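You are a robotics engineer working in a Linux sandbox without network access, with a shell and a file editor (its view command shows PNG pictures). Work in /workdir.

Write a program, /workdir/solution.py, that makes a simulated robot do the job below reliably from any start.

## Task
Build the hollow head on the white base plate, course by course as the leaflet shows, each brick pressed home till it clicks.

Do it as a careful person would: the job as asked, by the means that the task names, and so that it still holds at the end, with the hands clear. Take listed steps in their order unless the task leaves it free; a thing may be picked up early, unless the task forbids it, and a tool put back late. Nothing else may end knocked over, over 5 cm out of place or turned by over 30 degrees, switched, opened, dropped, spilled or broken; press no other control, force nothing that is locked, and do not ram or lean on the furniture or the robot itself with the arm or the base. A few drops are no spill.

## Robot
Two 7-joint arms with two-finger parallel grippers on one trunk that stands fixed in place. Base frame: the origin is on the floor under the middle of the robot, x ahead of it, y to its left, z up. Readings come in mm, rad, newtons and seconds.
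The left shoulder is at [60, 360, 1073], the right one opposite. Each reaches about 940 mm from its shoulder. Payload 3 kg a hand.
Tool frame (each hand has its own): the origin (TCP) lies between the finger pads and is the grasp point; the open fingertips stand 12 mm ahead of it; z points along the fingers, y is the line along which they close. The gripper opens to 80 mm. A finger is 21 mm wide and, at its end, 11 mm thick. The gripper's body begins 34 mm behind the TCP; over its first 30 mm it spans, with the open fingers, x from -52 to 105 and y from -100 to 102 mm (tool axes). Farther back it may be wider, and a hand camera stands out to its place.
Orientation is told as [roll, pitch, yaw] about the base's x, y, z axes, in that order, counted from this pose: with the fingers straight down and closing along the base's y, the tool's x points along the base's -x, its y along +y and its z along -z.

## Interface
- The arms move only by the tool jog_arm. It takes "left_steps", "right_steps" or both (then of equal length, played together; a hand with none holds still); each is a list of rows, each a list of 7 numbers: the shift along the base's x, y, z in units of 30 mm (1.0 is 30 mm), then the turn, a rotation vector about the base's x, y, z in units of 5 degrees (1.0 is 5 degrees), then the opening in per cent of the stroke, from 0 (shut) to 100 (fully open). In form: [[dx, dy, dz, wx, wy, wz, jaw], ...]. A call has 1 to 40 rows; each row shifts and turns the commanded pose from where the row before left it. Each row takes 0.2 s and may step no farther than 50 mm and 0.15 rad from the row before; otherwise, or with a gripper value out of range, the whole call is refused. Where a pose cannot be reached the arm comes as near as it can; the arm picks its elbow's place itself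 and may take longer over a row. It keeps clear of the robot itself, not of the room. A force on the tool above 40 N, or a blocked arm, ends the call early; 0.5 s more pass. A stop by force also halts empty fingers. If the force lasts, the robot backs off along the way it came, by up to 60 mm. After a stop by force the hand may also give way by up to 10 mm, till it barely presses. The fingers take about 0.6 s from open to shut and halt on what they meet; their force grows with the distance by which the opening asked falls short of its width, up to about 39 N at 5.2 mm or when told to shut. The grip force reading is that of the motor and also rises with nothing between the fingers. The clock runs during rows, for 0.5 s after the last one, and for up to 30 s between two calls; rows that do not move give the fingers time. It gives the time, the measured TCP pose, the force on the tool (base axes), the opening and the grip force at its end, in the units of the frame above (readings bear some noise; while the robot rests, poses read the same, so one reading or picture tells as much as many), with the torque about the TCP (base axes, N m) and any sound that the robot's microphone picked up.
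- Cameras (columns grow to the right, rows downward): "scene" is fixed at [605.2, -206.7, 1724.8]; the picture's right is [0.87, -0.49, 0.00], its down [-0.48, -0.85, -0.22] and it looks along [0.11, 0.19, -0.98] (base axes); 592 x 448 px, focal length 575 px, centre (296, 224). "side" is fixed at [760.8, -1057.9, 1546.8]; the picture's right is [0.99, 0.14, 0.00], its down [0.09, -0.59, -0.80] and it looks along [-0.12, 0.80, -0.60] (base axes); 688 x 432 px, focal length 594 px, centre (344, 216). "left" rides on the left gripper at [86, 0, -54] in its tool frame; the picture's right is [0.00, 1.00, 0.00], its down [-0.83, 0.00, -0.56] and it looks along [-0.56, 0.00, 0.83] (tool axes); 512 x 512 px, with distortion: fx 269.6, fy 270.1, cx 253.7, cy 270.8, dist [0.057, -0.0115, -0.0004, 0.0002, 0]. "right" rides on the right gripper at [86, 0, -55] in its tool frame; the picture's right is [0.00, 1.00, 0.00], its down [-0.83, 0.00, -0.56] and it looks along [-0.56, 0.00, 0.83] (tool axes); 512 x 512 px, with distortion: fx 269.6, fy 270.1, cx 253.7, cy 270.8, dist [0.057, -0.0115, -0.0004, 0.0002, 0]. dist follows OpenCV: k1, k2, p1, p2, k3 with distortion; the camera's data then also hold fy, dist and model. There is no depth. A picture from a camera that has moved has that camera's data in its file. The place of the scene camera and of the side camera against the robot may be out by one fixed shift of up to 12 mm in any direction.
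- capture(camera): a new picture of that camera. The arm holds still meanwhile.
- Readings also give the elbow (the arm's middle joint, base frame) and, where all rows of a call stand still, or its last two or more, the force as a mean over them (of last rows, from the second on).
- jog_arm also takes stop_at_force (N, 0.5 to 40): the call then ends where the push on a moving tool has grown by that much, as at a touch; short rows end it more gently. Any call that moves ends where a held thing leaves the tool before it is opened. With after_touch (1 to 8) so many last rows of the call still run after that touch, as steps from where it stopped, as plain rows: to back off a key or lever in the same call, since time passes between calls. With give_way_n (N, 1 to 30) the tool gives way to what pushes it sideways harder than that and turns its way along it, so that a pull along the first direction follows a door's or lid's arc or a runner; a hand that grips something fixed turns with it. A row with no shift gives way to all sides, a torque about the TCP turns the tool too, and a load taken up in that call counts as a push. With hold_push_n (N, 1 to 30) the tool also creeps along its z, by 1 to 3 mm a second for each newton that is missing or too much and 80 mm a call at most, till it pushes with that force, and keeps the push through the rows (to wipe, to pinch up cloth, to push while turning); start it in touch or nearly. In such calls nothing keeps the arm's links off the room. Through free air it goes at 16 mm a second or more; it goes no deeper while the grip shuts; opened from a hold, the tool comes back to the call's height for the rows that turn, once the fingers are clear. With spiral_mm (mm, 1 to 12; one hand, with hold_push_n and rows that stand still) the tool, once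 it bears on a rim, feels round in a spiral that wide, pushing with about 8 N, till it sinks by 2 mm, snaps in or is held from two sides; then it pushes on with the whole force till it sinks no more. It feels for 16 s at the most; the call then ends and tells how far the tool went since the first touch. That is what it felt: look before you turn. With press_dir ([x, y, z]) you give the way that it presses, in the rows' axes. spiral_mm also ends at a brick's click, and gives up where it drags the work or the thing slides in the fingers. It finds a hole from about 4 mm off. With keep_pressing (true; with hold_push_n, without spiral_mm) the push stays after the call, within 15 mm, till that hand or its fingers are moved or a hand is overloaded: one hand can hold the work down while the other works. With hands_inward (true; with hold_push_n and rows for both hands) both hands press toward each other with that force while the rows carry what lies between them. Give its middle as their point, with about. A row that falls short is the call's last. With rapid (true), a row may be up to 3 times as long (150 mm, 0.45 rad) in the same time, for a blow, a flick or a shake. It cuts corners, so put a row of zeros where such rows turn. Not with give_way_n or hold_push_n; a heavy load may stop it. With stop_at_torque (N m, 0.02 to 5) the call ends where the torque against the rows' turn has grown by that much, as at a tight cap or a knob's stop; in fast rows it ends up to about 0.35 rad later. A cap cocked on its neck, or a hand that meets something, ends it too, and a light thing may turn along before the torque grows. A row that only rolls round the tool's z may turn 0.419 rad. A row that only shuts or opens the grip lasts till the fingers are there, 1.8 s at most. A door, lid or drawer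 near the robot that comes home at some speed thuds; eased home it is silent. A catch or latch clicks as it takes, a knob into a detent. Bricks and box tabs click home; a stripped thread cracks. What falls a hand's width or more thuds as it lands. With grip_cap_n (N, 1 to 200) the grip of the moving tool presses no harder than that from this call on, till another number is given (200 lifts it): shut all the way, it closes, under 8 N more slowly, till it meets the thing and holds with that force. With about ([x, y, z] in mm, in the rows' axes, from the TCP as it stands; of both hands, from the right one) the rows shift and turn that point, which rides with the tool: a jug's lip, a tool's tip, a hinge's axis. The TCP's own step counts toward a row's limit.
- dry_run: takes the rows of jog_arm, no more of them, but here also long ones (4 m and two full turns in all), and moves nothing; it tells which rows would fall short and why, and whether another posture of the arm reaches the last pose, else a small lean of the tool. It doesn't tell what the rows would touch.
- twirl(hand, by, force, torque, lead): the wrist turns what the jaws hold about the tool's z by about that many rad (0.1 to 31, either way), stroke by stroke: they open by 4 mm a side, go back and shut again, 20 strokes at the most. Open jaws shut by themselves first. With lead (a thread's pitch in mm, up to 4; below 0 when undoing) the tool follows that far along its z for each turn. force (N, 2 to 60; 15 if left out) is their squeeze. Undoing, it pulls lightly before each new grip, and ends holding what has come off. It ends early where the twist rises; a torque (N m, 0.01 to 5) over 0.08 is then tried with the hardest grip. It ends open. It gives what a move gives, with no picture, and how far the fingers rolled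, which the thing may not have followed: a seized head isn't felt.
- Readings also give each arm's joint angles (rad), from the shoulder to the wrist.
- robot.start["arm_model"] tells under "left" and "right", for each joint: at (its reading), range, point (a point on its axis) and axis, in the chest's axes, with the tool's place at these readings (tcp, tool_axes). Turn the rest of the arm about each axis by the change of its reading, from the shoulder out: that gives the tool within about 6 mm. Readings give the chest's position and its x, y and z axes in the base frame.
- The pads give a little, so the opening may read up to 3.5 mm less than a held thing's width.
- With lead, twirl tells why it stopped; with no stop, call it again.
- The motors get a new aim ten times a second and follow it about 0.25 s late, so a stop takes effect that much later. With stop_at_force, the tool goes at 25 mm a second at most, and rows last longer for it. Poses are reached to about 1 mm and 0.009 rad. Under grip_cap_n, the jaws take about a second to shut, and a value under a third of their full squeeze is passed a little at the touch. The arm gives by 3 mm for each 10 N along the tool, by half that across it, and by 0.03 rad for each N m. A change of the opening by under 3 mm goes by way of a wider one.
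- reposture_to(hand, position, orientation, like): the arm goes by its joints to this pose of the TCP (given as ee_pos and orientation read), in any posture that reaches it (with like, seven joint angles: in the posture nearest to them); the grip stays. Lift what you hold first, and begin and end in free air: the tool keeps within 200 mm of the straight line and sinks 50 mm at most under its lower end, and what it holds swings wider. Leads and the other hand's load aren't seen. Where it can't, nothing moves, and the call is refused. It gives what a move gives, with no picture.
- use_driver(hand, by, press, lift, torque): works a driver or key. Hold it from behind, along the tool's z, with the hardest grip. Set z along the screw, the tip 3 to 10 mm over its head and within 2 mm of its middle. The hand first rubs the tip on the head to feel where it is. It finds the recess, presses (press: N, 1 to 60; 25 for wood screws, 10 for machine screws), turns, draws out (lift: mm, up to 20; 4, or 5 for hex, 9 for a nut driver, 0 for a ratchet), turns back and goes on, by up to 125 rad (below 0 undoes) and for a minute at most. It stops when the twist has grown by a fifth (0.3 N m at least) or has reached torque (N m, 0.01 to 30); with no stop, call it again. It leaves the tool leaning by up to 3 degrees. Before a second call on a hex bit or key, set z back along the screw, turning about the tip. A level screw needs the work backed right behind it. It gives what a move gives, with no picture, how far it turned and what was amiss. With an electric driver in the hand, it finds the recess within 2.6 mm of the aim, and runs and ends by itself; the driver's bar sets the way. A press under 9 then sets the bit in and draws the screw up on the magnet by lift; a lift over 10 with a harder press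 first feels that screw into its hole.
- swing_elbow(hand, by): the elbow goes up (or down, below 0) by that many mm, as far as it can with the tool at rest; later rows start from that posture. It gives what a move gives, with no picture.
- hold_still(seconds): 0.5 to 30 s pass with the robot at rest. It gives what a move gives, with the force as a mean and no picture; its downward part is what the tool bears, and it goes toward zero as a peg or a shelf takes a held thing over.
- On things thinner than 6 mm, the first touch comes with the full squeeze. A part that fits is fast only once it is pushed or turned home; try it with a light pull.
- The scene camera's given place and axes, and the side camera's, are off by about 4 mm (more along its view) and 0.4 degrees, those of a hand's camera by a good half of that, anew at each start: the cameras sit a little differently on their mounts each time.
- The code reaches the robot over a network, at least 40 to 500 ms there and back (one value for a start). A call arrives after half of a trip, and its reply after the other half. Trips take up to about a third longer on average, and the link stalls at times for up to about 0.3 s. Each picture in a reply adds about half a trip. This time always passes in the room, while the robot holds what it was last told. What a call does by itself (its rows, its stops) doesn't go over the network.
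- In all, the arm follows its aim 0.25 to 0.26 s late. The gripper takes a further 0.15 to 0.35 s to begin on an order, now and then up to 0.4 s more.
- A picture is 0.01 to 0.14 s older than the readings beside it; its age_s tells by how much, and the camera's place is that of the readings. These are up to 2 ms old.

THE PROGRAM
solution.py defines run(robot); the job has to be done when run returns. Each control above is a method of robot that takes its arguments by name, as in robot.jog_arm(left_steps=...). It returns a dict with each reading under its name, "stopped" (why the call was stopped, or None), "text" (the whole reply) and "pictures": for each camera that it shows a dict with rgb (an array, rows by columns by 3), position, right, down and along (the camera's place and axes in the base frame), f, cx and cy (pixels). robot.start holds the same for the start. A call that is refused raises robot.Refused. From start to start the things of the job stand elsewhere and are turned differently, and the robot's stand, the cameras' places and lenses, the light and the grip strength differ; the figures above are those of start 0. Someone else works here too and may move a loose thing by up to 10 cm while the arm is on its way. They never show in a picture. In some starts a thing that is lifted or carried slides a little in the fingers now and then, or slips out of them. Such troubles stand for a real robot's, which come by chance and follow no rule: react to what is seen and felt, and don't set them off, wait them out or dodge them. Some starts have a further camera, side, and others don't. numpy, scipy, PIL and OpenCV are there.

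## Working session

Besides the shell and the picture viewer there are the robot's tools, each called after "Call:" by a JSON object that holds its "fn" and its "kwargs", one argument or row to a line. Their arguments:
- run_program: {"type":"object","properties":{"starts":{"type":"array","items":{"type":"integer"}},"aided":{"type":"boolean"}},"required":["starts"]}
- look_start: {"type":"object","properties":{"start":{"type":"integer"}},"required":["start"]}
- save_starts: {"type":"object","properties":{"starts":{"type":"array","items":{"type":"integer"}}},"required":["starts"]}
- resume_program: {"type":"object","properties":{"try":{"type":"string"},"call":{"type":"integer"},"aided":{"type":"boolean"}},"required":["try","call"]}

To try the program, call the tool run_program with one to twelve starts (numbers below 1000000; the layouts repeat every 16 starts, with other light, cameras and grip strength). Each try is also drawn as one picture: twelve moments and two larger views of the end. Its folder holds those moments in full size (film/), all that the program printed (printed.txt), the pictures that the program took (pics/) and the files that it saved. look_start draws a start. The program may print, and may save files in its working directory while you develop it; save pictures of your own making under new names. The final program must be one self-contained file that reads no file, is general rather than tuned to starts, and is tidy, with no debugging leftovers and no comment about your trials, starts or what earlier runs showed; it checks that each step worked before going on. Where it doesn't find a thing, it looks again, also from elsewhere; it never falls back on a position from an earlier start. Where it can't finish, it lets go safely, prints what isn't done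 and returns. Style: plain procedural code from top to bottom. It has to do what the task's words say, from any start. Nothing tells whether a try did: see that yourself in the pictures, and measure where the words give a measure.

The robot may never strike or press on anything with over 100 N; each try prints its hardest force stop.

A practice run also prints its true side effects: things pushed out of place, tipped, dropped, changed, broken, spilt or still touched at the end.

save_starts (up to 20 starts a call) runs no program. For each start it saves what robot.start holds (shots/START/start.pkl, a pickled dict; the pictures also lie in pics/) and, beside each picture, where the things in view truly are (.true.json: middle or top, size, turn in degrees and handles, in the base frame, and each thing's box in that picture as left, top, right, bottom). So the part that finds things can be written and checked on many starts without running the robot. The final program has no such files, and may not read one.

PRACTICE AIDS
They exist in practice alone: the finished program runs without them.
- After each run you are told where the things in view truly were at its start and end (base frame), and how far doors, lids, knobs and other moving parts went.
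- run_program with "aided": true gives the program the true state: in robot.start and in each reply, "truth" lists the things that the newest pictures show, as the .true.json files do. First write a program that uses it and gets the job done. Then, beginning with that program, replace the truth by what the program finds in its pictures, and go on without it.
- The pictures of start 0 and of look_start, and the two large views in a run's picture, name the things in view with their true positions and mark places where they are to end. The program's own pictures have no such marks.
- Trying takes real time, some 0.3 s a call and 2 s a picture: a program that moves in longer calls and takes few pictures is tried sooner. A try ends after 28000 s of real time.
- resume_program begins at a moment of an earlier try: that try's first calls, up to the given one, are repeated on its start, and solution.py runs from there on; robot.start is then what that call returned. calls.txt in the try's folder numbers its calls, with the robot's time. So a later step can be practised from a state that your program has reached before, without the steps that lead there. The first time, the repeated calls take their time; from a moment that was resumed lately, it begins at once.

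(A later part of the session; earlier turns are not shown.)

View /workdir/view/a.png

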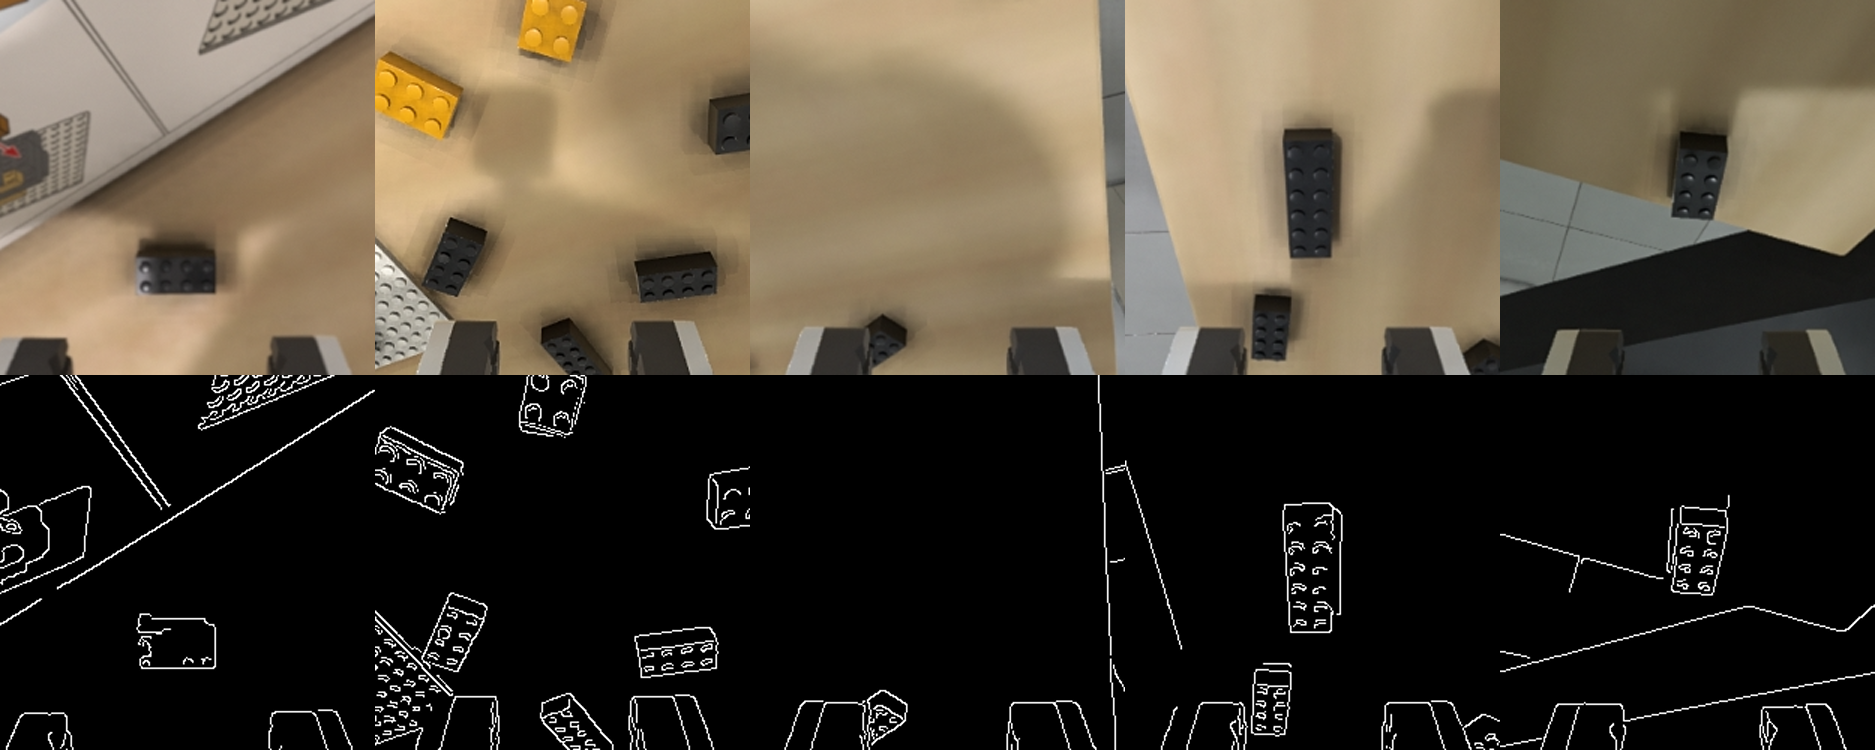

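```bash
cd /workdir/dev; wc -l p*.py; cat p1_head.py; cat p2_vision.py
```

```text
  152 p1_head.py
  347 p2_vision.py
  229 p3_motion.py
  279 p4_find.py
  479 p5_build.py
   96 p9_dev.py
 1582 total
"""Builds the hollow brick head of the leaflet on the white base plate.

The arm nearer to the plate builds. It calibrates its camera on the plate, picks each brick,
measures brick and plate in one picture, sets the brick on its studs and presses till it clicks.
Bricks that it cannot take as they lie are first brought to a free spot by either arm.

Lengths are in mm and angles in rad. Poses are 4 x 4 matrices, in the base frame unless told
otherwise. A brick's origin is the middle of its underside, the plate's the middle of its top face.
A hand's origin is its TCP, with z back along the fingers, y across them and the camera toward -x.
"""
import contextlib
import itertools
from types import SimpleNamespace

import cv2
import numpy as np
from numpy.linalg import inv, norm
from scipy.ndimage import binary_fill_holes, gaussian_filter1d
from scipy.optimize import least_squares
from scipy.signal import find_peaks
from scipy.spatial.transform import Rotation

PITCH, COURSE, STUD, STUD_RADIUS = 8.0, 9.6, 1.7, 2.4
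PLATE_HALF, PLATE_THICK = np.array([55.9, 47.9]), 3.2
LEAFLET_WIDE, LEAFLET_HIGH, LEAFLET_LEAN = 420.0, 297.0, np.radians(60)
HANDS = ("left", "right")
FINGERTIP, STROKE = 12.0, 80.0
WRIST_BACK, WRIST_ASIDE, ARM_LONG, ARM_SHORT = 207.0, 88.0, 714.0, 205.0
WRIST_MIDDLE, WRIST_PLAY = {"left": -np.pi / 4, "right": np.pi / 4}, np.radians(150)
CRUISE = 75.0                       # height of the TCP over the table on the way
LOW_GRIP, HIGH_GRIP = 15.5, 18.6    # heights of the TCP over a held brick's underside
GIVE = 0.55                         # mm by which the arm gives way to each newton from below
GAMMA = 2.8                         # undoes the cameras' tone curve, under which blur shifts an edge
CLOSE_GRAIN, FAR_GRAIN = 0.9, 3.8   # mm a pixel, up to which a brick counts as seen from close by, and at all

# Where the landings of a held brick are aimed, along it and across it from its seat.
SEEK = [(0, 0)] * 8 + [(0.5, 0), (-0.5, 0), (0, 0.4), (0, -0.4), (0, 0), (0, 0)] * 2 + [(0.9, 0), (-0.9, 0)] * 2

# The leaflet's steps: step, colour, length in studs, course, middle in studs from the plate's
# middle (x to the right, y to the back), direction in degrees, and how far from its middle in that
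# direction the brick is gripped, so that the fingers miss the bricks beside it.
PLAN = [SimpleNamespace(**dict(zip(("step", "colour", "length", "course", "x", "y", "way", "grip"), row))) for row in (
    (2, "yellow", 4, 0, 0, -3, 0, 0), (2, "black", 4, 0, 0, 3, 0, 0),
    (3, "black", 4, 0, -3, 0, 90, 0), (3, "black", 4, 0, 3, 0, 90, 0),
    (4, "black", 6, 1, -1, -3, 0, 6), (4, "black", 6, 1, 1, 3, 0, -6),
    (5, "black", 6, 1, -3, 1, 90, -8), (5, "black", 6, 1, 3, -1, 90, 8),
    (6, "black", 4, 2, 0, 3, 0, 0), (6, "black", 4, 2, -3, 0, 90, 0), (6, "black", 4, 2, 3, 0, 90, 0),
    (7, "yellow", 2, 2, -2, -3, 90, -4), (7, "yellow", 2, 2, 2, -3, 90, -4), (7, "black", 2, 2, 0, -3, 0, 0),
    (8, "black", 4, 3, 0, -3, 0, 0), (8, "black", 4, 3, 0, 3, 0, 0),
    (9, "yellow", 3, 3, -3.5, 0, 0, 0), (9, "yellow", 3, 3, 3.5, 0, 0, 0))]


class Trouble(Exception):
    """A step went wrong in a way that the program cannot mend."""


# ---------------------------------------------------------------- geometry

def pose(position=(0, 0, 0), turn=(0, 0, 0)):
    matrix = np.eye(4)
    matrix[:3, :3] = cv2.Rodrigues(np.array(turn, float))[0]
    matrix[:3, 3] = position
    return matrix


def level(x, y, z, yaw=0.0):
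    return pose((x, y, z), (0, 0, yaw))


def raised(matrix, by):
    return pose((0, 0, by)) @ matrix


def twist(six):
    return pose(six[:3], six[3:6])


def turn_of(matrix):
    return Rotation.from_matrix(matrix[:3, :3]).as_rotvec()


def yaw_of(matrix):
    return np.arctan2(-matrix[0, 1], matrix[1, 1])


def apart(first, second):
    return norm(first[:2, 3] - second[:2, 3])


def wrapped(angle, period=2 * np.pi):
    return (angle + period / 2) % period - period / 2


def put(matrix, points):
    return np.asarray(points, float) @ matrix[:3, :3].T + matrix[:3, 3]


def box(low, high):
    return np.array(list(itertools.product(*zip(low, high))), float)


def grid(*axes):
    return np.stack(np.meshgrid(*axes, indexing="ij"), -1).reshape(-1, len(axes)).astype(float)


def brick_half(length):
    return np.array([length * PITCH / 2 - 0.1, PITCH - 0.1])


def brick_corners(length):
    """Corners of the convex hull of a brick with its studs."""
    half = brick_half(length)
    return np.vstack([box((*-half, 0), (*half, COURSE)), box((*-half + 2.2, COURSE), (*half - 2.2, COURSE + STUD))])


def brick_points(length):
    """Points some millimetres apart all through a brick."""
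    x, y = brick_half(length)
    return grid(np.linspace(-x, x, 2 * length + 1), np.linspace(-y, y, 4), np.linspace(0, COURSE + STUD, 3))


def seat_of(part):
    """Where a part of the plan belongs, in the plate's frame."""
    return level(part.x * PITCH, part.y * PITCH, part.course * COURSE, np.radians(part.way))


def built_solids(parts, plate):
    return [put(plate @ seat_of(part), brick_corners(part.length)) for part in parts]


def plate_solid(plate):
    return put(plate, box((*-PLATE_HALF, -PLATE_THICK), (*PLATE_HALF, STUD)))


def leaflet_solid(leaflet):
    back, up = LEAFLET_HIGH * np.cos(LEAFLET_LEAN), LEAFLET_HIGH * np.sin(LEAFLET_LEAN)
    section = [*np.linspace((-6, 0), (back - 6, up + 6), 8), (2 * back, 0)]
    return put(leaflet, [(x, y, z) for x in np.linspace(-1, 1, 15) * (LEAFLET_WIDE / 2 + 6) for y, z in section])


def finger_solids(opening):
    solids = []
    for side in (-1, 1):
        solids.append(box((-9, side * opening / 2, 1 - FINGERTIP), (9, side * (opening / 2 + 13), 6)))
        solids.append(box((-11, side * (opening / 2 + 3), 4), (11, side * (opening / 2 + 28), 40)))
    return solids


HAND_BODY = np.vstack([grid(np.linspace(-36, 52, 8), np.linspace(-102, 102, 17), (34, 110)),
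                       grid(np.linspace(-105, -48, 6), np.linspace(-28, 28, 5), (34, 110))])


# ---------------------------------------------------------------- pictures

def make_view(picture):
    """A picture with its camera's pose, its lens and the maps that the searches share."""
    camera = pose(picture["position"])
    camera[:3, :3] = Rotation.from_matrix(np.c_[picture["right"], picture["down"], picture["along"]]).as_matrix()
    lens = np.r_[picture["f"], picture.get("fy", picture["f"]), picture["cx"], picture["cy"],
                 picture.get("dist", np.zeros(5))]
    rgb = np.asarray(picture["rgb"], np.float32)
    soft = np.log(cv2.GaussianBlur(rgb, (0, 0), 0.6) + 8)
    warmth = soft[..., 0] - soft[..., 2]
    counts, edges = np.histogram(warmth[soft[..., 0] > 4.2], bins=65, range=(0, 1.3))
    wood = edges[np.argmax(gaussian_filter1d(counts * (edges[:-1] - 0.2).clip(0), 4))]
    return SimpleNamespace(camera=camera, lens=lens, doubt=5.0, fingers=[],
                           rgb=rgb, warmth=warmth, light=soft[..., 0], wood=wood)


def lens_map(lens, points):
    """Pixels of points given in the camera's axes."""
    fx, fy, cx, cy, k1, k2, p1, p2, k3 = lens
    depth = np.maximum(points[..., 2], 5.0)
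    x, y = points[..., 0] / depth, points[..., 1] / depth
    r2 = np.minimum(x * x + y * y, 2.5)
    gain = 1 + r2 * (k1 + r2 * (k2 + r2 * k3)) + 2 * (p2 * x + p1 * y)
    return np.stack([cx + fx * (x * gain + p2 * r2), cy + fy * (y * gain + p1 * r2)], -1)


def project(view, points):
    return lens_map(view.lens, put(inv(view.camera), points))


def on_level(view, pixels, z):
    """Where the rays through pixels meet the level plane at height z."""
    fx, fy, cx, cy = view.lens[:4]
    matrix = np.array([[fx, 0, cx], [0, fy, cy], [0, 0, 1]])
    flat = cv2.undistortPoints(np.asarray(pixels, float).reshape(-1, 1, 2), matrix, view.lens[4:])[:, 0]
    rays = np.c_[flat, np.ones(len(flat))] @ view.camera[:3, :3].T
    return view.camera[:3, 3] + rays * ((z - view.camera[2, 3]) / np.minimum(rays[:, 2:], -1e-3))


def grain_at(view, place):
    """The size of a pixel at a place."""
    return norm(place[:3, 3] - view.camera[:3, 3]) / view.lens[0]


def sample(image, pixels, method=cv2.INTER_LINEAR):
    """The image's values at pixels, 0 outside it."""
    pixels = np.asarray(pixels, np.float32)
    values = cv2.remap(image, pixels.reshape(-1, pixels.shape[-2], 2), None, method)
    return values.reshape(pixels.shape[:-1] + image.shape[2:])


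def open_part(view, solids=(), margin=0):
    """1 for the pixels that neither these solids nor the camera's own fingers hide, else 0."""
    mask = np.ones(view.warmth.shape, np.uint8)
    for corners in list(solids) + view.fingers:
        ahead = corners[put(inv(view.camera), corners)[:, 2] > 5]
        if len(ahead):
            cv2.fillConvexPoly(mask, cv2.convexHull((project(view, ahead) * 16).round().astype(np.int32)), 0, shift=4)
    return cv2.erode(mask, np.ones((2 * margin + 1, 2 * margin + 1)), borderValue=0).astype(np.float32)


def whiteness(view):
    """About 1 on white things, 0 on wood and on dark things."""
    wood = abs(view.warmth - view.wood) < 0.15
    bright = view.light > np.median(view.light[wood]) - 0.7 if wood.any() else True
    return (((view.wood - view.warmth - 0.1) / 0.2).clip(0, 1) * bright).astype(np.float32)


def bare_share(view, points, solids=()):
    """The share of some points at which a picture shows bare wood, those behind these solids left out."""
    wood = abs(view.warmth - view.wood) < 0.2
    bare = wood & (view.light > np.median(view.light[wood]) - 0.85) if wood.any() else wood
    pixels = project(view, points)
    weights = sample(open_part(view, solids, 6), pixels)
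    return (sample(bare.astype(np.float32), pixels) * weights).sum() / max(weights.sum(), len(points) / 2)


def search_plate(view, heights, solids=()):
    """Rough pose of the plate, as a white rectangle on a ground that is not white, or None."""
    white, seen = whiteness(view), open_part(view, solids)
    cell = 3.0
    xs, ys, near = np.arange(100, 1000, cell), np.arange(-800, 800, cell), np.arange(-32, 33) * cell
    stamps = []
    for yaw in np.radians(np.arange(0, 180, 4)):
        local = put(level(0, 0, 0, -yaw), grid(near, near, [0]))[:, :2]
        beyond = (abs(local) - PLATE_HALF).max(1).reshape(len(near), -1)
        inner, outer = (beyond < -1) & (beyond > -12), (beyond > 1) & (beyond < 12)
        stamps.append((yaw, (inner / inner.sum() - outer / outer.sum()).astype(np.float32)))
    best, found = 0.55, None
    for z in heights:
        pixels = project(view, grid(xs, ys, [z])).reshape(len(xs), len(ys), 2)
        top = (sample(white, pixels) - 0.5) * sample(seen, pixels)
        for yaw, stamp in stamps:
            _, score, _, (j, i) = cv2.minMaxLoc(cv2.matchTemplate(top, stamp, cv2.TM_CCORR))
            if score > best:
                best, found = score, level(xs[i + 32], ys[j + 32], z, yaw)
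    return found


def printed_part(white):
    """About 1 where a white ground is dotted with figures, 0 where it is plain or merely lined."""
    figures = cv2.morphologyEx(white, cv2.MORPH_BLACKHAT, np.ones((21, 21)))
    figures = cv2.morphologyEx(figures, cv2.MORPH_OPEN, np.ones((3, 3)))
    return (cv2.blur(figures, (41, 41)) / 0.05).clip(0, 1)


def search_leaflet(views, plate):
    """Pose of the middle of the leaflet's foot (x along it, y into the leaflet), or None.

    It is sought as a printed white sheet with wood round it, which faces the plate and the robot.
    """
    slope = np.array([0, np.cos(LEAFLET_LEAN), np.sin(LEAFLET_LEAN)])
    across, up = np.linspace(-0.47, 0.47, 12) * LEAFLET_WIDE, np.linspace(0.08, 0.9, 6) * LEAFLET_HIGH

    def rim(margin):
        sides = [(side * (LEAFLET_WIDE / 2 + margin), high) for side in (-1, 1) for high in up]
        return [(wide, -margin) for wide in across] + sides

    def stands(trials, sheet):
        points = np.array([(wide, 0, -1) + high * slope for wide, high in sheet])
        cos, sin = np.cos(trials[:, :1]), np.sin(trials[:, :1])
        x, y = points[:, 0] + trials[:, 1:2], points[:, 1] + trials[:, 2:3]
        return np.stack([cos * x - sin * y, sin * x + cos * y, points[:, 2] + 0 * x], -1) + plate[:3, 3]

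    maps = [(view, cv2.morphologyEx(whiteness(view), cv2.MORPH_CLOSE, np.ones((5, 5))), printed_part(whiteness(view)),
             (abs(view.warmth - view.wood) < 0.25).astype(np.float32)) for view in views]
    outward = np.arctan2(-plate[0, 3], plate[1, 3])
    trials = grid(outward + np.radians(np.arange(-100, 101, 5)), np.arange(-400, 401, 30), np.arange(40, 460, 15))
    for margin, step in ((16, 1.0), (10, 0.4), (6, 0.2), (5, 0.1)):
        score = np.zeros(len(trials))
        for view, white, printed, wood in maps:
            inner, outer, face = (project(view, stands(trials, sheet))
                                  for sheet in (rim(-margin), rim(margin), grid(across[1::3], up[:3] + 20)))
            score += (sample(white, inner) * sample(wood, outer)).mean(1) * (0.2 + sample(printed, face).mean(1))
        best = trials[np.argsort(-score)[:6]]
        nearby = np.linspace(-1, 1, 7) * step
        trials = (best[:, None] + grid(nearby * 0.07, nearby * 30, nearby * 15)).reshape(-1, 3)
    print("   leaflet score", score.max())  #DBG
    if score.max() < 0.2:
        return None
    return level(*stands(best[:1], [(0, 0)])[0, 0, :2], plate[2, 3] - PLATE_THICK, best[0, 0])


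def fit_outline(view, outline, rim, corners, middle):
    """Slides and turns a convex thing on its level till it fills an outline that lacks a rim of so many pixels.

    Its size may be out as far as the camera's distance is in doubt. Gives its pose and the misfit in pixels.
    """
    angles = np.arange(32) * np.pi / 16
    ways = np.c_[np.cos(angles), np.sin(angles)]
    reach = (outline @ ways.T).max(0) + rim
    yaws = np.radians(np.arange(0, 180, 6))
    scales = 1 + np.unique([-view.doubt, 0, view.doubt]) / norm(middle - view.camera[:3, 3])
    for spread in (6, 3, 0):
        shapes = np.array([put(level(*middle, yaw), corners * scale) for yaw in yaws for scale in scales])
        gaps = reach - (project(view, shapes) @ ways.T).max(1)
        here, *beside = project(view, middle + np.array([(0, 0, 0), (1, 0, 0), (0, 1, 0)]))
        effects = np.c_[ways @ (beside - here).T, np.ones(len(ways))]
        cures = np.linalg.lstsq(effects, gaps.T, rcond=None)[0].T
        cures[:, 2] = cures[:, 2].clip(-0.7, 0.7)
        misfits = np.sqrt(((gaps - cures @ effects.T) ** 2).mean(1))
        best = misfits.argmin()
        middle, yaw = middle + (*cures[best, :2], 0), yaws[best // len(scales)]
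        yaws = yaw + np.radians(np.linspace(-spread, spread, 9))
    return level(*middle, yaw), misfits[best]


def blobs_of(mask, size):
    """The solid patches of a mask, with gaps and lines under this size left out."""
    disc = cv2.getStructuringElement(cv2.MORPH_ELLIPSE if size > 3 else cv2.MORPH_RECT, (size, size))
    mask = binary_fill_holes(cv2.morphologyEx(mask.astype(np.uint8), cv2.MORPH_CLOSE, disc))
    mask = cv2.morphologyEx(mask.astype(np.uint8), cv2.MORPH_OPEN, np.ones((min(size, 5), min(size, 5))))
    count, labels, stats, _ = cv2.connectedComponentsWithStats(mask)
    return [labels == label for label in range(1, count) if 11 < stats[label, cv2.CC_STAT_AREA] < 30000]


def sharp_edges(view):
    soft = np.log(cv2.GaussianBlur(view.rgb, (0, 0), 0.8) + 20)
    slopes = [(125 * cv2.Sobel(soft, -1, *way)).astype(np.int16) for way in ((1, 0), (0, 1))]
    return cv2.Canny(*slopes, 60, 120, L2gradient=True) > 0


def search_bricks(view, table, solids=()):
    """The bricks that lie on bare wood in a picture.

    From close by, their sharp edges show them best, since glare and mirrored wood spoil their colours.
    """
    seen, inside = open_part(view, solids) > 0, open_part(view, solids, 1) > 0
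    wood = ((abs(view.warmth - view.wood) < 0.2) & (view.light > 3.9) & seen).astype(np.float32)
    weight = cv2.GaussianBlur(wood, (0, 0), 12) + 1e-4
    warmer = view.warmth - (cv2.GaussianBlur(view.warmth * wood, (0, 0), 12) + 1e-4 * view.wood) / weight
    lighter = view.light - (cv2.GaussianBlur(view.light * wood, (0, 0), 12) + 1e-4 * 5) / weight
    bare = (abs(view.warmth - view.wood) < 0.14) & (view.light > np.average(view.light, weights=wood + 1e-9) - 0.9)
    black = (warmer < -0.25) | ((lighter < -0.85) & (warmer < 0.25))
    yellow = (warmer > 0.27) & (lighter > -1.1)
    edged = sharp_edges(view) | (cv2.erode((yellow | (warmer < -0.25)).astype(np.uint8), np.ones((3, 3))) > 0)
    fits = []
    for mask, size, rim, coarsest in ((edged, 7, 0, CLOSE_GRAIN), (edged, 3, 0, CLOSE_GRAIN),
                                      (black, 3, 1.5, FAR_GRAIN), (yellow, 3, 0.4, FAR_GRAIN)):
        for blob in blobs_of(mask & seen, size):
            outline = cv2.convexHull(cv2.findNonZero(blob.astype(np.uint8)))[:, 0].astype(np.float32)
            middle, sides, _ = cv2.minAreaRect(on_level(view, outline, table + COURSE / 2)[:, :2].astype(np.float32))
            inner, outer = (cv2.dilate(blob.astype(np.uint8), np.ones((wide, wide))) for wide in (5, 11))
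            grain = grain_at(view, pose((*middle, table)))
            if (min(sides) + 2 * rim * grain < 9 or max(sides) > 90 or grain > coarsest or not inside[blob].all()
                    or bare[outer > inner].mean() < 0.5 or blob.sum() < 0.75 * cv2.contourArea(outline)):
                if VERB and grain < .7 and abs(outline.mean(0) - 260).max() < 50: print("reject", size, rim, sides, inside[blob].all(), bare[outer > inner].mean(), blob.sum() / cv2.contourArea(outline))  #DBG
                continue
            colour = "yellow" if yellow[blob].mean() > 0.4 * black[blob].mean() else "black"
            for length in {part.length for part in PLAN if part.colour == colour}:
                place, misfit = fit_outline(view, outline, rim, brick_corners(length), np.r_[middle, table])
                if VERB and grain < .7 and misfit < 3: print("fit", size, rim, colour, length, misfit)  #DBG
                if misfit < 1.2:
                    fits.append(SimpleNamespace(colour=colour, length=length, pose=place, grain=grain, misfit=misfit))
                    fits[-1].kind = (size, rim)  #DBG
    bricks = []
    for fit in sorted(fits, key=lambda fit: (-fit.length * (fit.grain < CLOSE_GRAIN), fit.misfit)):
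        if all(apart(fit.pose, brick.pose) > 14 for brick in bricks):
            bricks.append(fit)
    return bricks


VERB = 0  #DBG
def stray_signs(view, colour, plate, alike, unlike):
    """+1 for pixels of a brick's colour that no known thing explains, -1 for bare wood and bare plate, else 0."""
    wood = abs(view.warmth - view.wood) < 0.15
    lighter, warmer = view.light - np.median(view.light[wood]), view.warmth - view.wood
    own = (warmer > 0.27) & (lighter > -1.1) if colour == "yellow" else (lighter < -0.85) & (warmer < 0.25)
    labels = cv2.connectedComponents((own * open_part(view, alike, 2)).astype(np.uint8))[1]
    rim = labels.copy()
    rim[4:-4, 4:-4] = 0
    bare = (wood | ((open_part(view, [plate]) == 0) & (lighter > -0.55))) & ~own
    return (~np.isin(labels, rim) - bare * open_part(view, alike + unlike, 1)).astype(np.float32)


def sum_within(image, pixels):
    """The sum of an image over the convex hull of some pixels."""
    hull = cv2.convexHull(pixels.round().clip(0, min(image.shape) - 1).astype(np.int32))
    x, y, wide, high = cv2.boundingRect(hull)
    return (cv2.fillConvexPoly(np.zeros((high, wide), np.float32), hull - (x, y), 1) * image[y:y + high, x:x + wide]).sum()


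def fit_stray(views, signs, stray, gaps_of):
    """Pose of a brick that may lie anyhow, or None: it touches something and its outlines best cover the signs."""
    random = np.random.default_rng(0)
    corners, points = (shape(stray.length) - (0, 0, COURSE / 2) for shape in (brick_corners, brick_points))
    trials = random.uniform(-1, 1, (4000, 6)) * (stray.doubt, stray.doubt, 24, np.pi, 1.5, np.pi)
    trials[:, :3] += stray.pose[:3, 3] + (0, 0, 28)
    trials[::2, 3:5] *= 0.1
    for spread in np.geomspace(6, 0.3, 16):
        turns, middles = Rotation.from_euler("xyz", trials[:, 3:]).as_matrix().transpose(0, 2, 1), trials[:, None, :3]
        covers = np.mean([[sum_within(sign, pixels) for pixels in project(view, corners @ turns + middles)]
                          * (norm(trials[:, :3] - view.camera[:3, 3], axis=1) / view.lens[0]) ** 2
                          for view, sign in zip(views, signs)], 0)
        gaps = gaps_of((points @ turns + middles).reshape(-1, 3)).reshape(len(trials), -1).min(1)
        order = np.argsort(min(8 / spread, 20) * abs(gaps) - covers - 8 * turns[:, 2, 2])[:50]
        best, cover = trials[order], covers[order[0]]
        moves = random.normal(0, spread, (12, 50, 6)) * (1, 1, 1, 0.08, 0.05, 0.05)
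        trials = np.vstack([best, *(best + moves)])
    print("  stray fit", best[0, :3], np.degrees(best[0, 3:]), "cover", cover, "gap", gaps[order[0]])  #DBG
    place = pose(best[0, :3], Rotation.from_euler("xyz", best[0, 3:]).as_rotvec()) @ pose((0, 0, -COURSE / 2))
    return place if cover > 25 else None


def find_edges(view, seen, marks, ridges, reach):
    """Looks across each mark for a step down in the blue, or for a dark line where ridges says so.

    A mark is a point, a point beside it along the edge and one on the edge's dark side. Gives the pixels
    found, the directions across the edges, and which marks are in sight and which were found.
    """
    middle, along, outside = np.moveaxis(project(view, marks), 1, 0)
    along = (along - middle) / norm(along - middle, axis=1, keepdims=True)
    across = np.c_[along[:, 1], -along[:, 0]]
    across *= np.sign((across * (outside - middle)).sum(1, keepdims=True))
    steps = np.arange(-reach - 3, reach + 3.01, 0.25)
    lines = middle[:, None] + across[:, None] * steps[:, None]
    values = sum(sample(view.rgb, lines + side * along[:, None], cv2.INTER_CUBIC)[..., 2] for side in (-1, 0, 1)) / 3
    strength = np.where(ridges[:, None], 16 * gaussian_filter1d(values, 4, order=2),
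                        -4 * gaussian_filter1d(values, 3, order=1)) / (values.mean(1, keepdims=True) + 10)
    peak = strength[:, 12:-12].argmax(1) + 12
    before, top, after = (strength[np.arange(len(peak)), peak + shift] for shift in (-1, 0, 1))
    offset = steps[peak] + 0.125 * (before - after) / np.minimum(before - 2 * top + after, -1e-9)
    pixels = middle + across * offset[:, None]
    in_sight = np.minimum(sample(seen, middle), sample(seen, pixels)) > 0.99
    return pixels, across, in_sight, in_sight & (top > np.maximum(before, after)) & (top > 0.02)


def plate_marks(eye):
    """Marks on the plate's four sides (kinds 0 to 3) and on the shaded flanks of its studs (kind 4)."""
    marks, kinds = [], []
    for kind, (axis, side) in enumerate(itertools.product((0, 1), (-1, 1))):
        along, out = np.eye(3)[axis], side * np.eye(3)[1 - axis]
        for length in np.arange(2 - PLATE_HALF[axis], PLATE_HALF[axis] - 1, 2):
            point = length * along + PLATE_HALF[1 - axis] * out
            marks.append((point, point + 0.1 * along, point + 0.1 * out))
            kinds.append(kind)
    for stud in grid(np.arange(-6.5, 7) * PITCH, np.arange(-5.5, 6) * PITCH, [STUD / 2]):
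        for angle in np.arctan2(eye[1] - stud[1], eye[0] - stud[0]) + np.radians((-50, 0, 50)):
            out = np.array([np.cos(angle), np.sin(angle), 0])
            point = stud + STUD_RADIUS * out
            marks.append((point, point + 0.1 * np.array([-out[1], out[0], 0]), point + 0.1 * out))
            kinds.append(4)
    return np.array(marks), np.array(kinds)


def fit_plate(view, start, slack, built=(), solids=(), widest=14):
    """Exact pose of the plate and the edges that gave it, or None.

    slack tells how far each freedom is in doubt, widest how many pixels off the edges are sought at first.
    """
    change = np.zeros(6)
    for reach in (widest, 6, 2.5, 1.5):
        place = start @ twist(change)
        marks, kinds = plate_marks(put(inv(place), view.camera[:3, 3]))
        seen = open_part(view, built_solids(built, place) + list(solids), 5)
        pixels, across, in_sight, found = find_edges(view, seen, put(place, marks), kinds == 4, reach)
        found &= (kinds < 4) | (reach < 2)
        if found.sum() < 30:
            return None

        def misfit(trial):
            gaps = ((project(view, put(start @ twist(trial), marks[:, 0])) - pixels) * across).sum(1)
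            return np.r_[gaps[found], 0.3 * trial / slack]

        change = least_squares(misfit, change, loss="cauchy", f_scale=max(0.25, reach / 6), x_scale=slack).x
    good = found.copy()
    good[found] = abs(misfit(change)[:-6]) < 0.8
    shares = [good[kinds == kind].sum() / max(in_sight[kinds == kind].sum(), 12) for kind in range(5)]
    print("   plate", change[:3], change[3:] * 1e3, np.array(shares), good.sum(), misfit(change)[:-6][good[found]].std().round(2))  #DBG
    if sorted(shares[:4])[1] < 0.4 or shares[4] < 0.3:
        return None
    return SimpleNamespace(pose=start @ twist(change), points=marks[good, 0], pixels=pixels[good],
                           across=across[good], studs=kinds[good] == 4)


def near_end(view, place, length):
    """How far along itself a held brick lies from a pose, by the lower edge of its near end, or NaN."""
    shifts = np.arange(3.5, -3.5, -0.04)
    points = grid(shifts - brick_half(length)[0], np.linspace(-5, 5, 21), [0]).reshape(len(shifts), -1, 3)
    colours = np.median(sample(view.rgb, project(view, put(place, points)), cv2.INTER_CUBIC), axis=1)
    light = (colours.clip(0) / colours.max()) ** GAMMA
    slope = norm(gaussian_filter1d(light, 8, axis=0, order=1, mode="nearest"), axis=1) / 0.04
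    peaks = find_peaks(slope, height=max(0.5 * slope.max(), 0.15))[0]
    return shifts[peaks[0]] if len(peaks) else np.nan
```

```bash
cd /workdir/dev; cat p3_motion.py
```

```text
# ---------------------------------------------------------------- room for the hands

def box_gaps(points, place, half, high):
    """Distances of points from a box that reaches from far below a pose up to a height over it; below 0 inside it."""
    local = put(inv(place), points)
    beyond = np.c_[abs(local[:, :2]) - half, local[:, 2] - high]
    return norm(beyond.clip(0), axis=1) + np.minimum(beyond.max(1), 0)


def thing_gaps(job, points, but=None):
    """Distances of points from the plate, the model and the loose bricks."""
    bricks = [(brick.pose, brick.length) for brick in job.loose if brick is not but]
    bricks += [(job.plate @ seat_of(part), part.length) for part in job.built]
    return np.min([box_gaps(points, job.plate, PLATE_HALF, STUD)]
                  + [box_gaps(points, place, brick_half(length), COURSE + STUD) for place, length in bricks], 0)


def solid_gaps(job, points, but=None):
    """Distances of points from the table and the things on it."""
    return np.minimum(thing_gaps(job, points, but), points[:, 2] - job.table)


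def leaflet_gap(job, points):
    if job.leaflet is None:
        return np.inf
    x, y, z = put(inv(job.leaflet), points).T
    sin, cos = np.sin(LEAFLET_LEAN), np.cos(LEAFLET_LEAN)
    return np.max([abs(x) - LEAFLET_WIDE / 2, z * cos - y * sin, z - LEAFLET_HIGH * sin, y - LEAFLET_HIGH], 0).min()


def bearing(job, hand, place):
    """The direction from the shoulder to a place."""
    x, y = place[:2, 3] - job.shoulder[hand][:2]
    return np.arctan2(y, x)


def wrist_turn(job, hand, place):
    """How far the last joint is from the middle of its range."""
    return wrapped(yaw_of(place) - bearing(job, hand, place) - WRIST_MIDDLE[hand])


def leeway(job, hand, place):
    """How far a hand's pose is from the limits of the arm and from the leaflet; below 0 where it won't do."""
    shoulder = job.shoulder[hand]
    inward = put(inv(place), shoulder)[:2]
    wrist = put(place, (*inward * WRIST_ASIDE / norm(inward), WRIST_BACK))
    stretch = norm(wrist - shoulder)
    arm = np.vstack([put(place, grid([0], [0], (130, WRIST_BACK))), np.linspace(wrist, shoulder, 8)])
    return min(ARM_LONG - stretch, stretch - ARM_SHORT, 100 * (WRIST_PLAY - abs(wrist_turn(job, hand, place))),
               leaflet_gap(job, put(place, HAND_BODY)) - 10, leaflet_gap(job, arm) - 80)


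def seat_leeway(job, hand, plate):
    """The least leeway of a hand over the seats that are still empty, with the plate at this pose."""
    return min(max(min(leeway(job, hand, plate @ seat_of(part) @ level(0, 0, height, turn))
                       for height in (LOW_GRIP, CRUISE - part.course * COURSE)) for turn in (0, np.pi))
               for part in PLAN[len(job.built):])


def finger_room(job, place, opening, but):
    """How near a hand comes to the table and to the things on it, on its way down to a pose."""
    xs, inner = np.linspace(-10.5, 10.5, 5), opening / 2
    tip = grid(xs, inner + np.array([0, 5.5, 11]), (-FINGERTIP, -4, 4))
    shank = grid(xs, inner + np.array([11, 19, 27]), (8, 18, 28))
    points = put(place, np.vstack([tip, shank, tip * (1, -1, 1), shank * (1, -1, 1), HAND_BODY]))
    return solid_gaps(job, points, but).min()


# ---------------------------------------------------------------- moving

def tool(job, hand):
    """A hand's measured pose."""
    return pose(job.reading[hand + "_ee_pos"], Rotation.from_euler("xyz", job.reading[hand + "_orientation"]).as_rotvec())


def force(job, hand):
    return np.array(job.reading.get(hand + "_mean force", job.reading[hand + "_ft_force"]))


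def stepped(place, step):
    return pose(place[:3, 3] + step[:3], turn_of(pose(turn=step[3:]) @ place))


def jog(job, hand, steps, rests=0, **options):
    """Plays steps of shift and turn, then rests for some rows; tells whether nothing stopped them."""
    jaw = 100 * job.opening[hand] / STROKE
    for step in steps:
        job.aim[hand] = stepped(job.aim[hand], step)
    rows = [[*step[:3] / 30, *np.degrees(step[3:]) / 5, jaw] for step in list(steps) + [np.zeros(6)] * rests]
    for first in range(0, len(rows), 40):
        job.reading = job.robot.jog_arm(**{hand + "_steps": np.array(rows[first:first + 40]).tolist()}, **options)
        job.clicks += "click" in str(job.reading.get("heard"))
        if job.reading["stopped"] or job.reading.get("heard"): print("   !", job.reading["stopped"], job.reading.get("heard"))  #DBG
        if job.reading["stopped"] or "out of reach" in job.reading["text"]:
            if not job.reading["stopped"]: print("   ! reach", re.findall("out of reach.*", job.reading["text"])[0][:200])  #DBG
            job.aim[hand] = tool(job, hand)
            return not job.reading["stopped"]
    return True


def step_between(start, goal):
    return np.r_[goal[:3, 3] - start[:3, 3], turn_of(goal @ inv(start))]


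def way_between(job, hand, start, goal, stride=40.0):
    """Poses on the straight way to a goal, turned the way round that the wrist allows."""
    ends = np.array([np.r_[place[:3, 3], bearing(job, hand, place) + WRIST_MIDDLE[hand] + wrist_turn(job, hand, place),
                           turn_of(level(0, 0, 0, -yaw_of(place)) @ place)] for place in (start, goal)])
    change = ends[1] - ends[0]
    count = int(max(norm(change[:3]) / stride, norm(change[3:]) / 0.135)) + 1
    return [level(*state[:4]) @ pose(turn=state[4:]) for state in np.linspace(*ends, count + 1)[1:]]


def follow(job, hand, poses, rests=0, **options):
    """Moves through poses; tells whether the hand arrived.

    Steps count from the commanded pose, which the hand may have missed by some millimetres.
    """
    steps = [step_between(*pair) for pair in zip([job.aim[hand]] + poses, poses)]
    free = jog(job, hand, steps, rests, **options)
    left = step_between(tool(job, hand), poses[-1])
    if free: LEFT.append(left)  #DBG
    if free and (norm(left[:3]) > 4 or norm(left[3:]) > 0.03): print("   short", left)  #DBG
    if norm(left[:3]) > 10 or norm(left[3:]) > 0.08:
        job.aim[hand] = tool(job, hand)
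        return False
    return free


def lift(job, hand):
    """Goes straight up till the hand is clear of the model."""
    here = tool(job, hand)
    follow(job, hand, way_between(job, hand, here, raised(here, max(job.table + CRUISE - here[2, 3], 0)), 20))


def feel_to(job, hand, goal):
    """Goes slowly to a goal and stops at a touch; tells whether it arrived."""
    return follow(job, hand, way_between(job, hand, tool(job, hand), goal, 5), stop_at_force=6)


def travel(job, hand, goal):
    """Goes to a goal over the model and round the leaflet, and comes to rest; tells whether it arrived.

    The reckoning of the commanded pose drifts, so it is drawn toward the measured pose at each arrival.
    """
    here = tool(job, hand)
    start, end = (raised(place, max(job.table + CRUISE - place[2, 3], 0)) for place in (here, goal))
    needed = min(0, leeway(job, hand, start), leeway(job, hand, end)) - 2
    away = -job.leaflet[:3, 1] if job.leaflet is not None else np.zeros(3)
    for back, up, inward in sorted(itertools.product((0, 70, 150), (0, 110, 230), (0, 100)), key=sum):
        corners = [start]
        for place in (start, end) if back + up + inward else ():
            outward = level(0, 0, 0, bearing(job, hand, place))[:3, 0]
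            height = max(job.table + CRUISE + up - place[2, 3], 0)
            corners.append(pose(back * away - inward * outward + (0, 0, height)) @ place)
        corners.append(end)
        legs = [way_between(job, hand, *pair) for pair in zip(corners, corners[1:])]
        if all(leeway(job, hand, place) > needed for leg in legs for place in leg):
            if len(legs) > 1: print("   detour", back, up, inward)  #DBG
            if start[2, 3] - here[2, 3] > 3:
                legs.insert(0, way_between(job, hand, here, start, 20))
            if end[2, 3] - goal[2, 3] > 3:
                legs.append(way_between(job, hand, end, goal, 20))
            arrived = follow(job, hand, [place for leg in legs for place in leg + leg[-1:]], 1)
            job.aim[hand] = stepped(job.aim[hand], 0.35 * step_between(job.aim[hand], tool(job, hand)))
            return arrived
    print("   no way", goal[:3, 3], needed)  #DBG
    return False


def settle(job, hand, goal, within):
    """Nudges the hand till it stands on a goal, which the arm alone reaches to about a millimetre."""
    for count in range(14):
        left = step_between(tool(job, hand), goal)
        if norm(left[:2]) < within + 0.02 * count and abs(left[2]) < 0.6 and norm(left[3:]) < 0.007:
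            break
        if not jog(job, hand, [0.7 * left], 1):
            break
    print("   settled", count, left[:3], left[3:] * 1e3)  #DBG


def set_jaws(job, hand, opening):
    job.opening[hand] = opening
    jog(job, hand, [], 3)
    return job.reading[hand + "_opening"]


def park(job, hand):
    """Takes an arm up beside its shoulder, out of the other's way and out of the scene camera's view."""
    for swing in np.array([0.45, 0.8, 1.2]) * (1 if hand == "left" else -1):
        goal = pose(job.shoulder[hand] + (310 * np.cos(swing), 310 * np.sin(swing), 40))
        if job.plate is None or apart(goal, job.plate) > 330:
            break
    for _ in range(4):
        if norm(step_between(tool(job, hand), goal)[:3]) < 25:
            return
        if travel(job, hand, goal) and job.reading[hand + "_elbow"][2] < job.shoulder[hand][2] + 262:
            print("   elbow", job.reading[hand + "_elbow"], job.reading[hand + "_joint angles"])  #DBG
            job.reading = job.robot.swing_elbow(hand=hand, by=300)
            print("   elbow", job.reading[hand + "_elbow"], job.reading[hand + "_joint angles"], step_between(tool(job, hand), job.aim[hand]), job.reading["text"][-200:])  #DBG
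    raise Trouble(f"the {hand} arm could not be moved out of the way")


def press(job, hand, most):
    """Pushes down by steps till a click or till this force, and eases off again; tells whether it clicked.

    An arm under load creeps away from its shoulder and tips, so the steps lean against that.
    """
    clicks, start = job.clicks, tool(job, hand)
    outward = level(0, 0, 0, bearing(job, hand, start))[:2, 0]
    gone = np.zeros(6)
    first = felt = force(job, hand)
    while job.clicks == clicks and felt[2] < most - 1.2 and gone[2] > -28:
        depth = min(4.0, 0.8 * GIVE * (most - felt[2]))
        lean = -depth * outward * (0.3 if felt[2] > 1.2 else 0.15)
        step = np.r_[lean + 0.15 * felt[:2], -depth, step_between(tool(job, hand), start)[3:]]
        free = jog(job, hand, [step / 2] * 2, 3)
        gone, felt = gone + step, force(job, hand)
        print("    press", gone[:3], put(inv(job.goal), tool(job, hand)[:3, 3]), step_between(job.goal, tool(job, hand))[3:] * 1e3, felt)  #DBG
        if not free:
            return job.clicks > clicks
    back = gone * (start[2, 3] - tool(job, hand)[2, 3] + gone[2] - GIVE * first[2]) / min(gone[2], -1)
    jog(job, hand, [-back / 3] * 3, 3)
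    if force(job, hand)[2] > 1.5:
        jog(job, hand, [np.array([0, 0, GIVE * force(job, hand)[2], 0, 0, 0])], 2)
    print("    eased", put(inv(job.goal), tool(job, hand)[:3, 3]), force(job, hand))  #DBG
    return job.clicks > clicks
```

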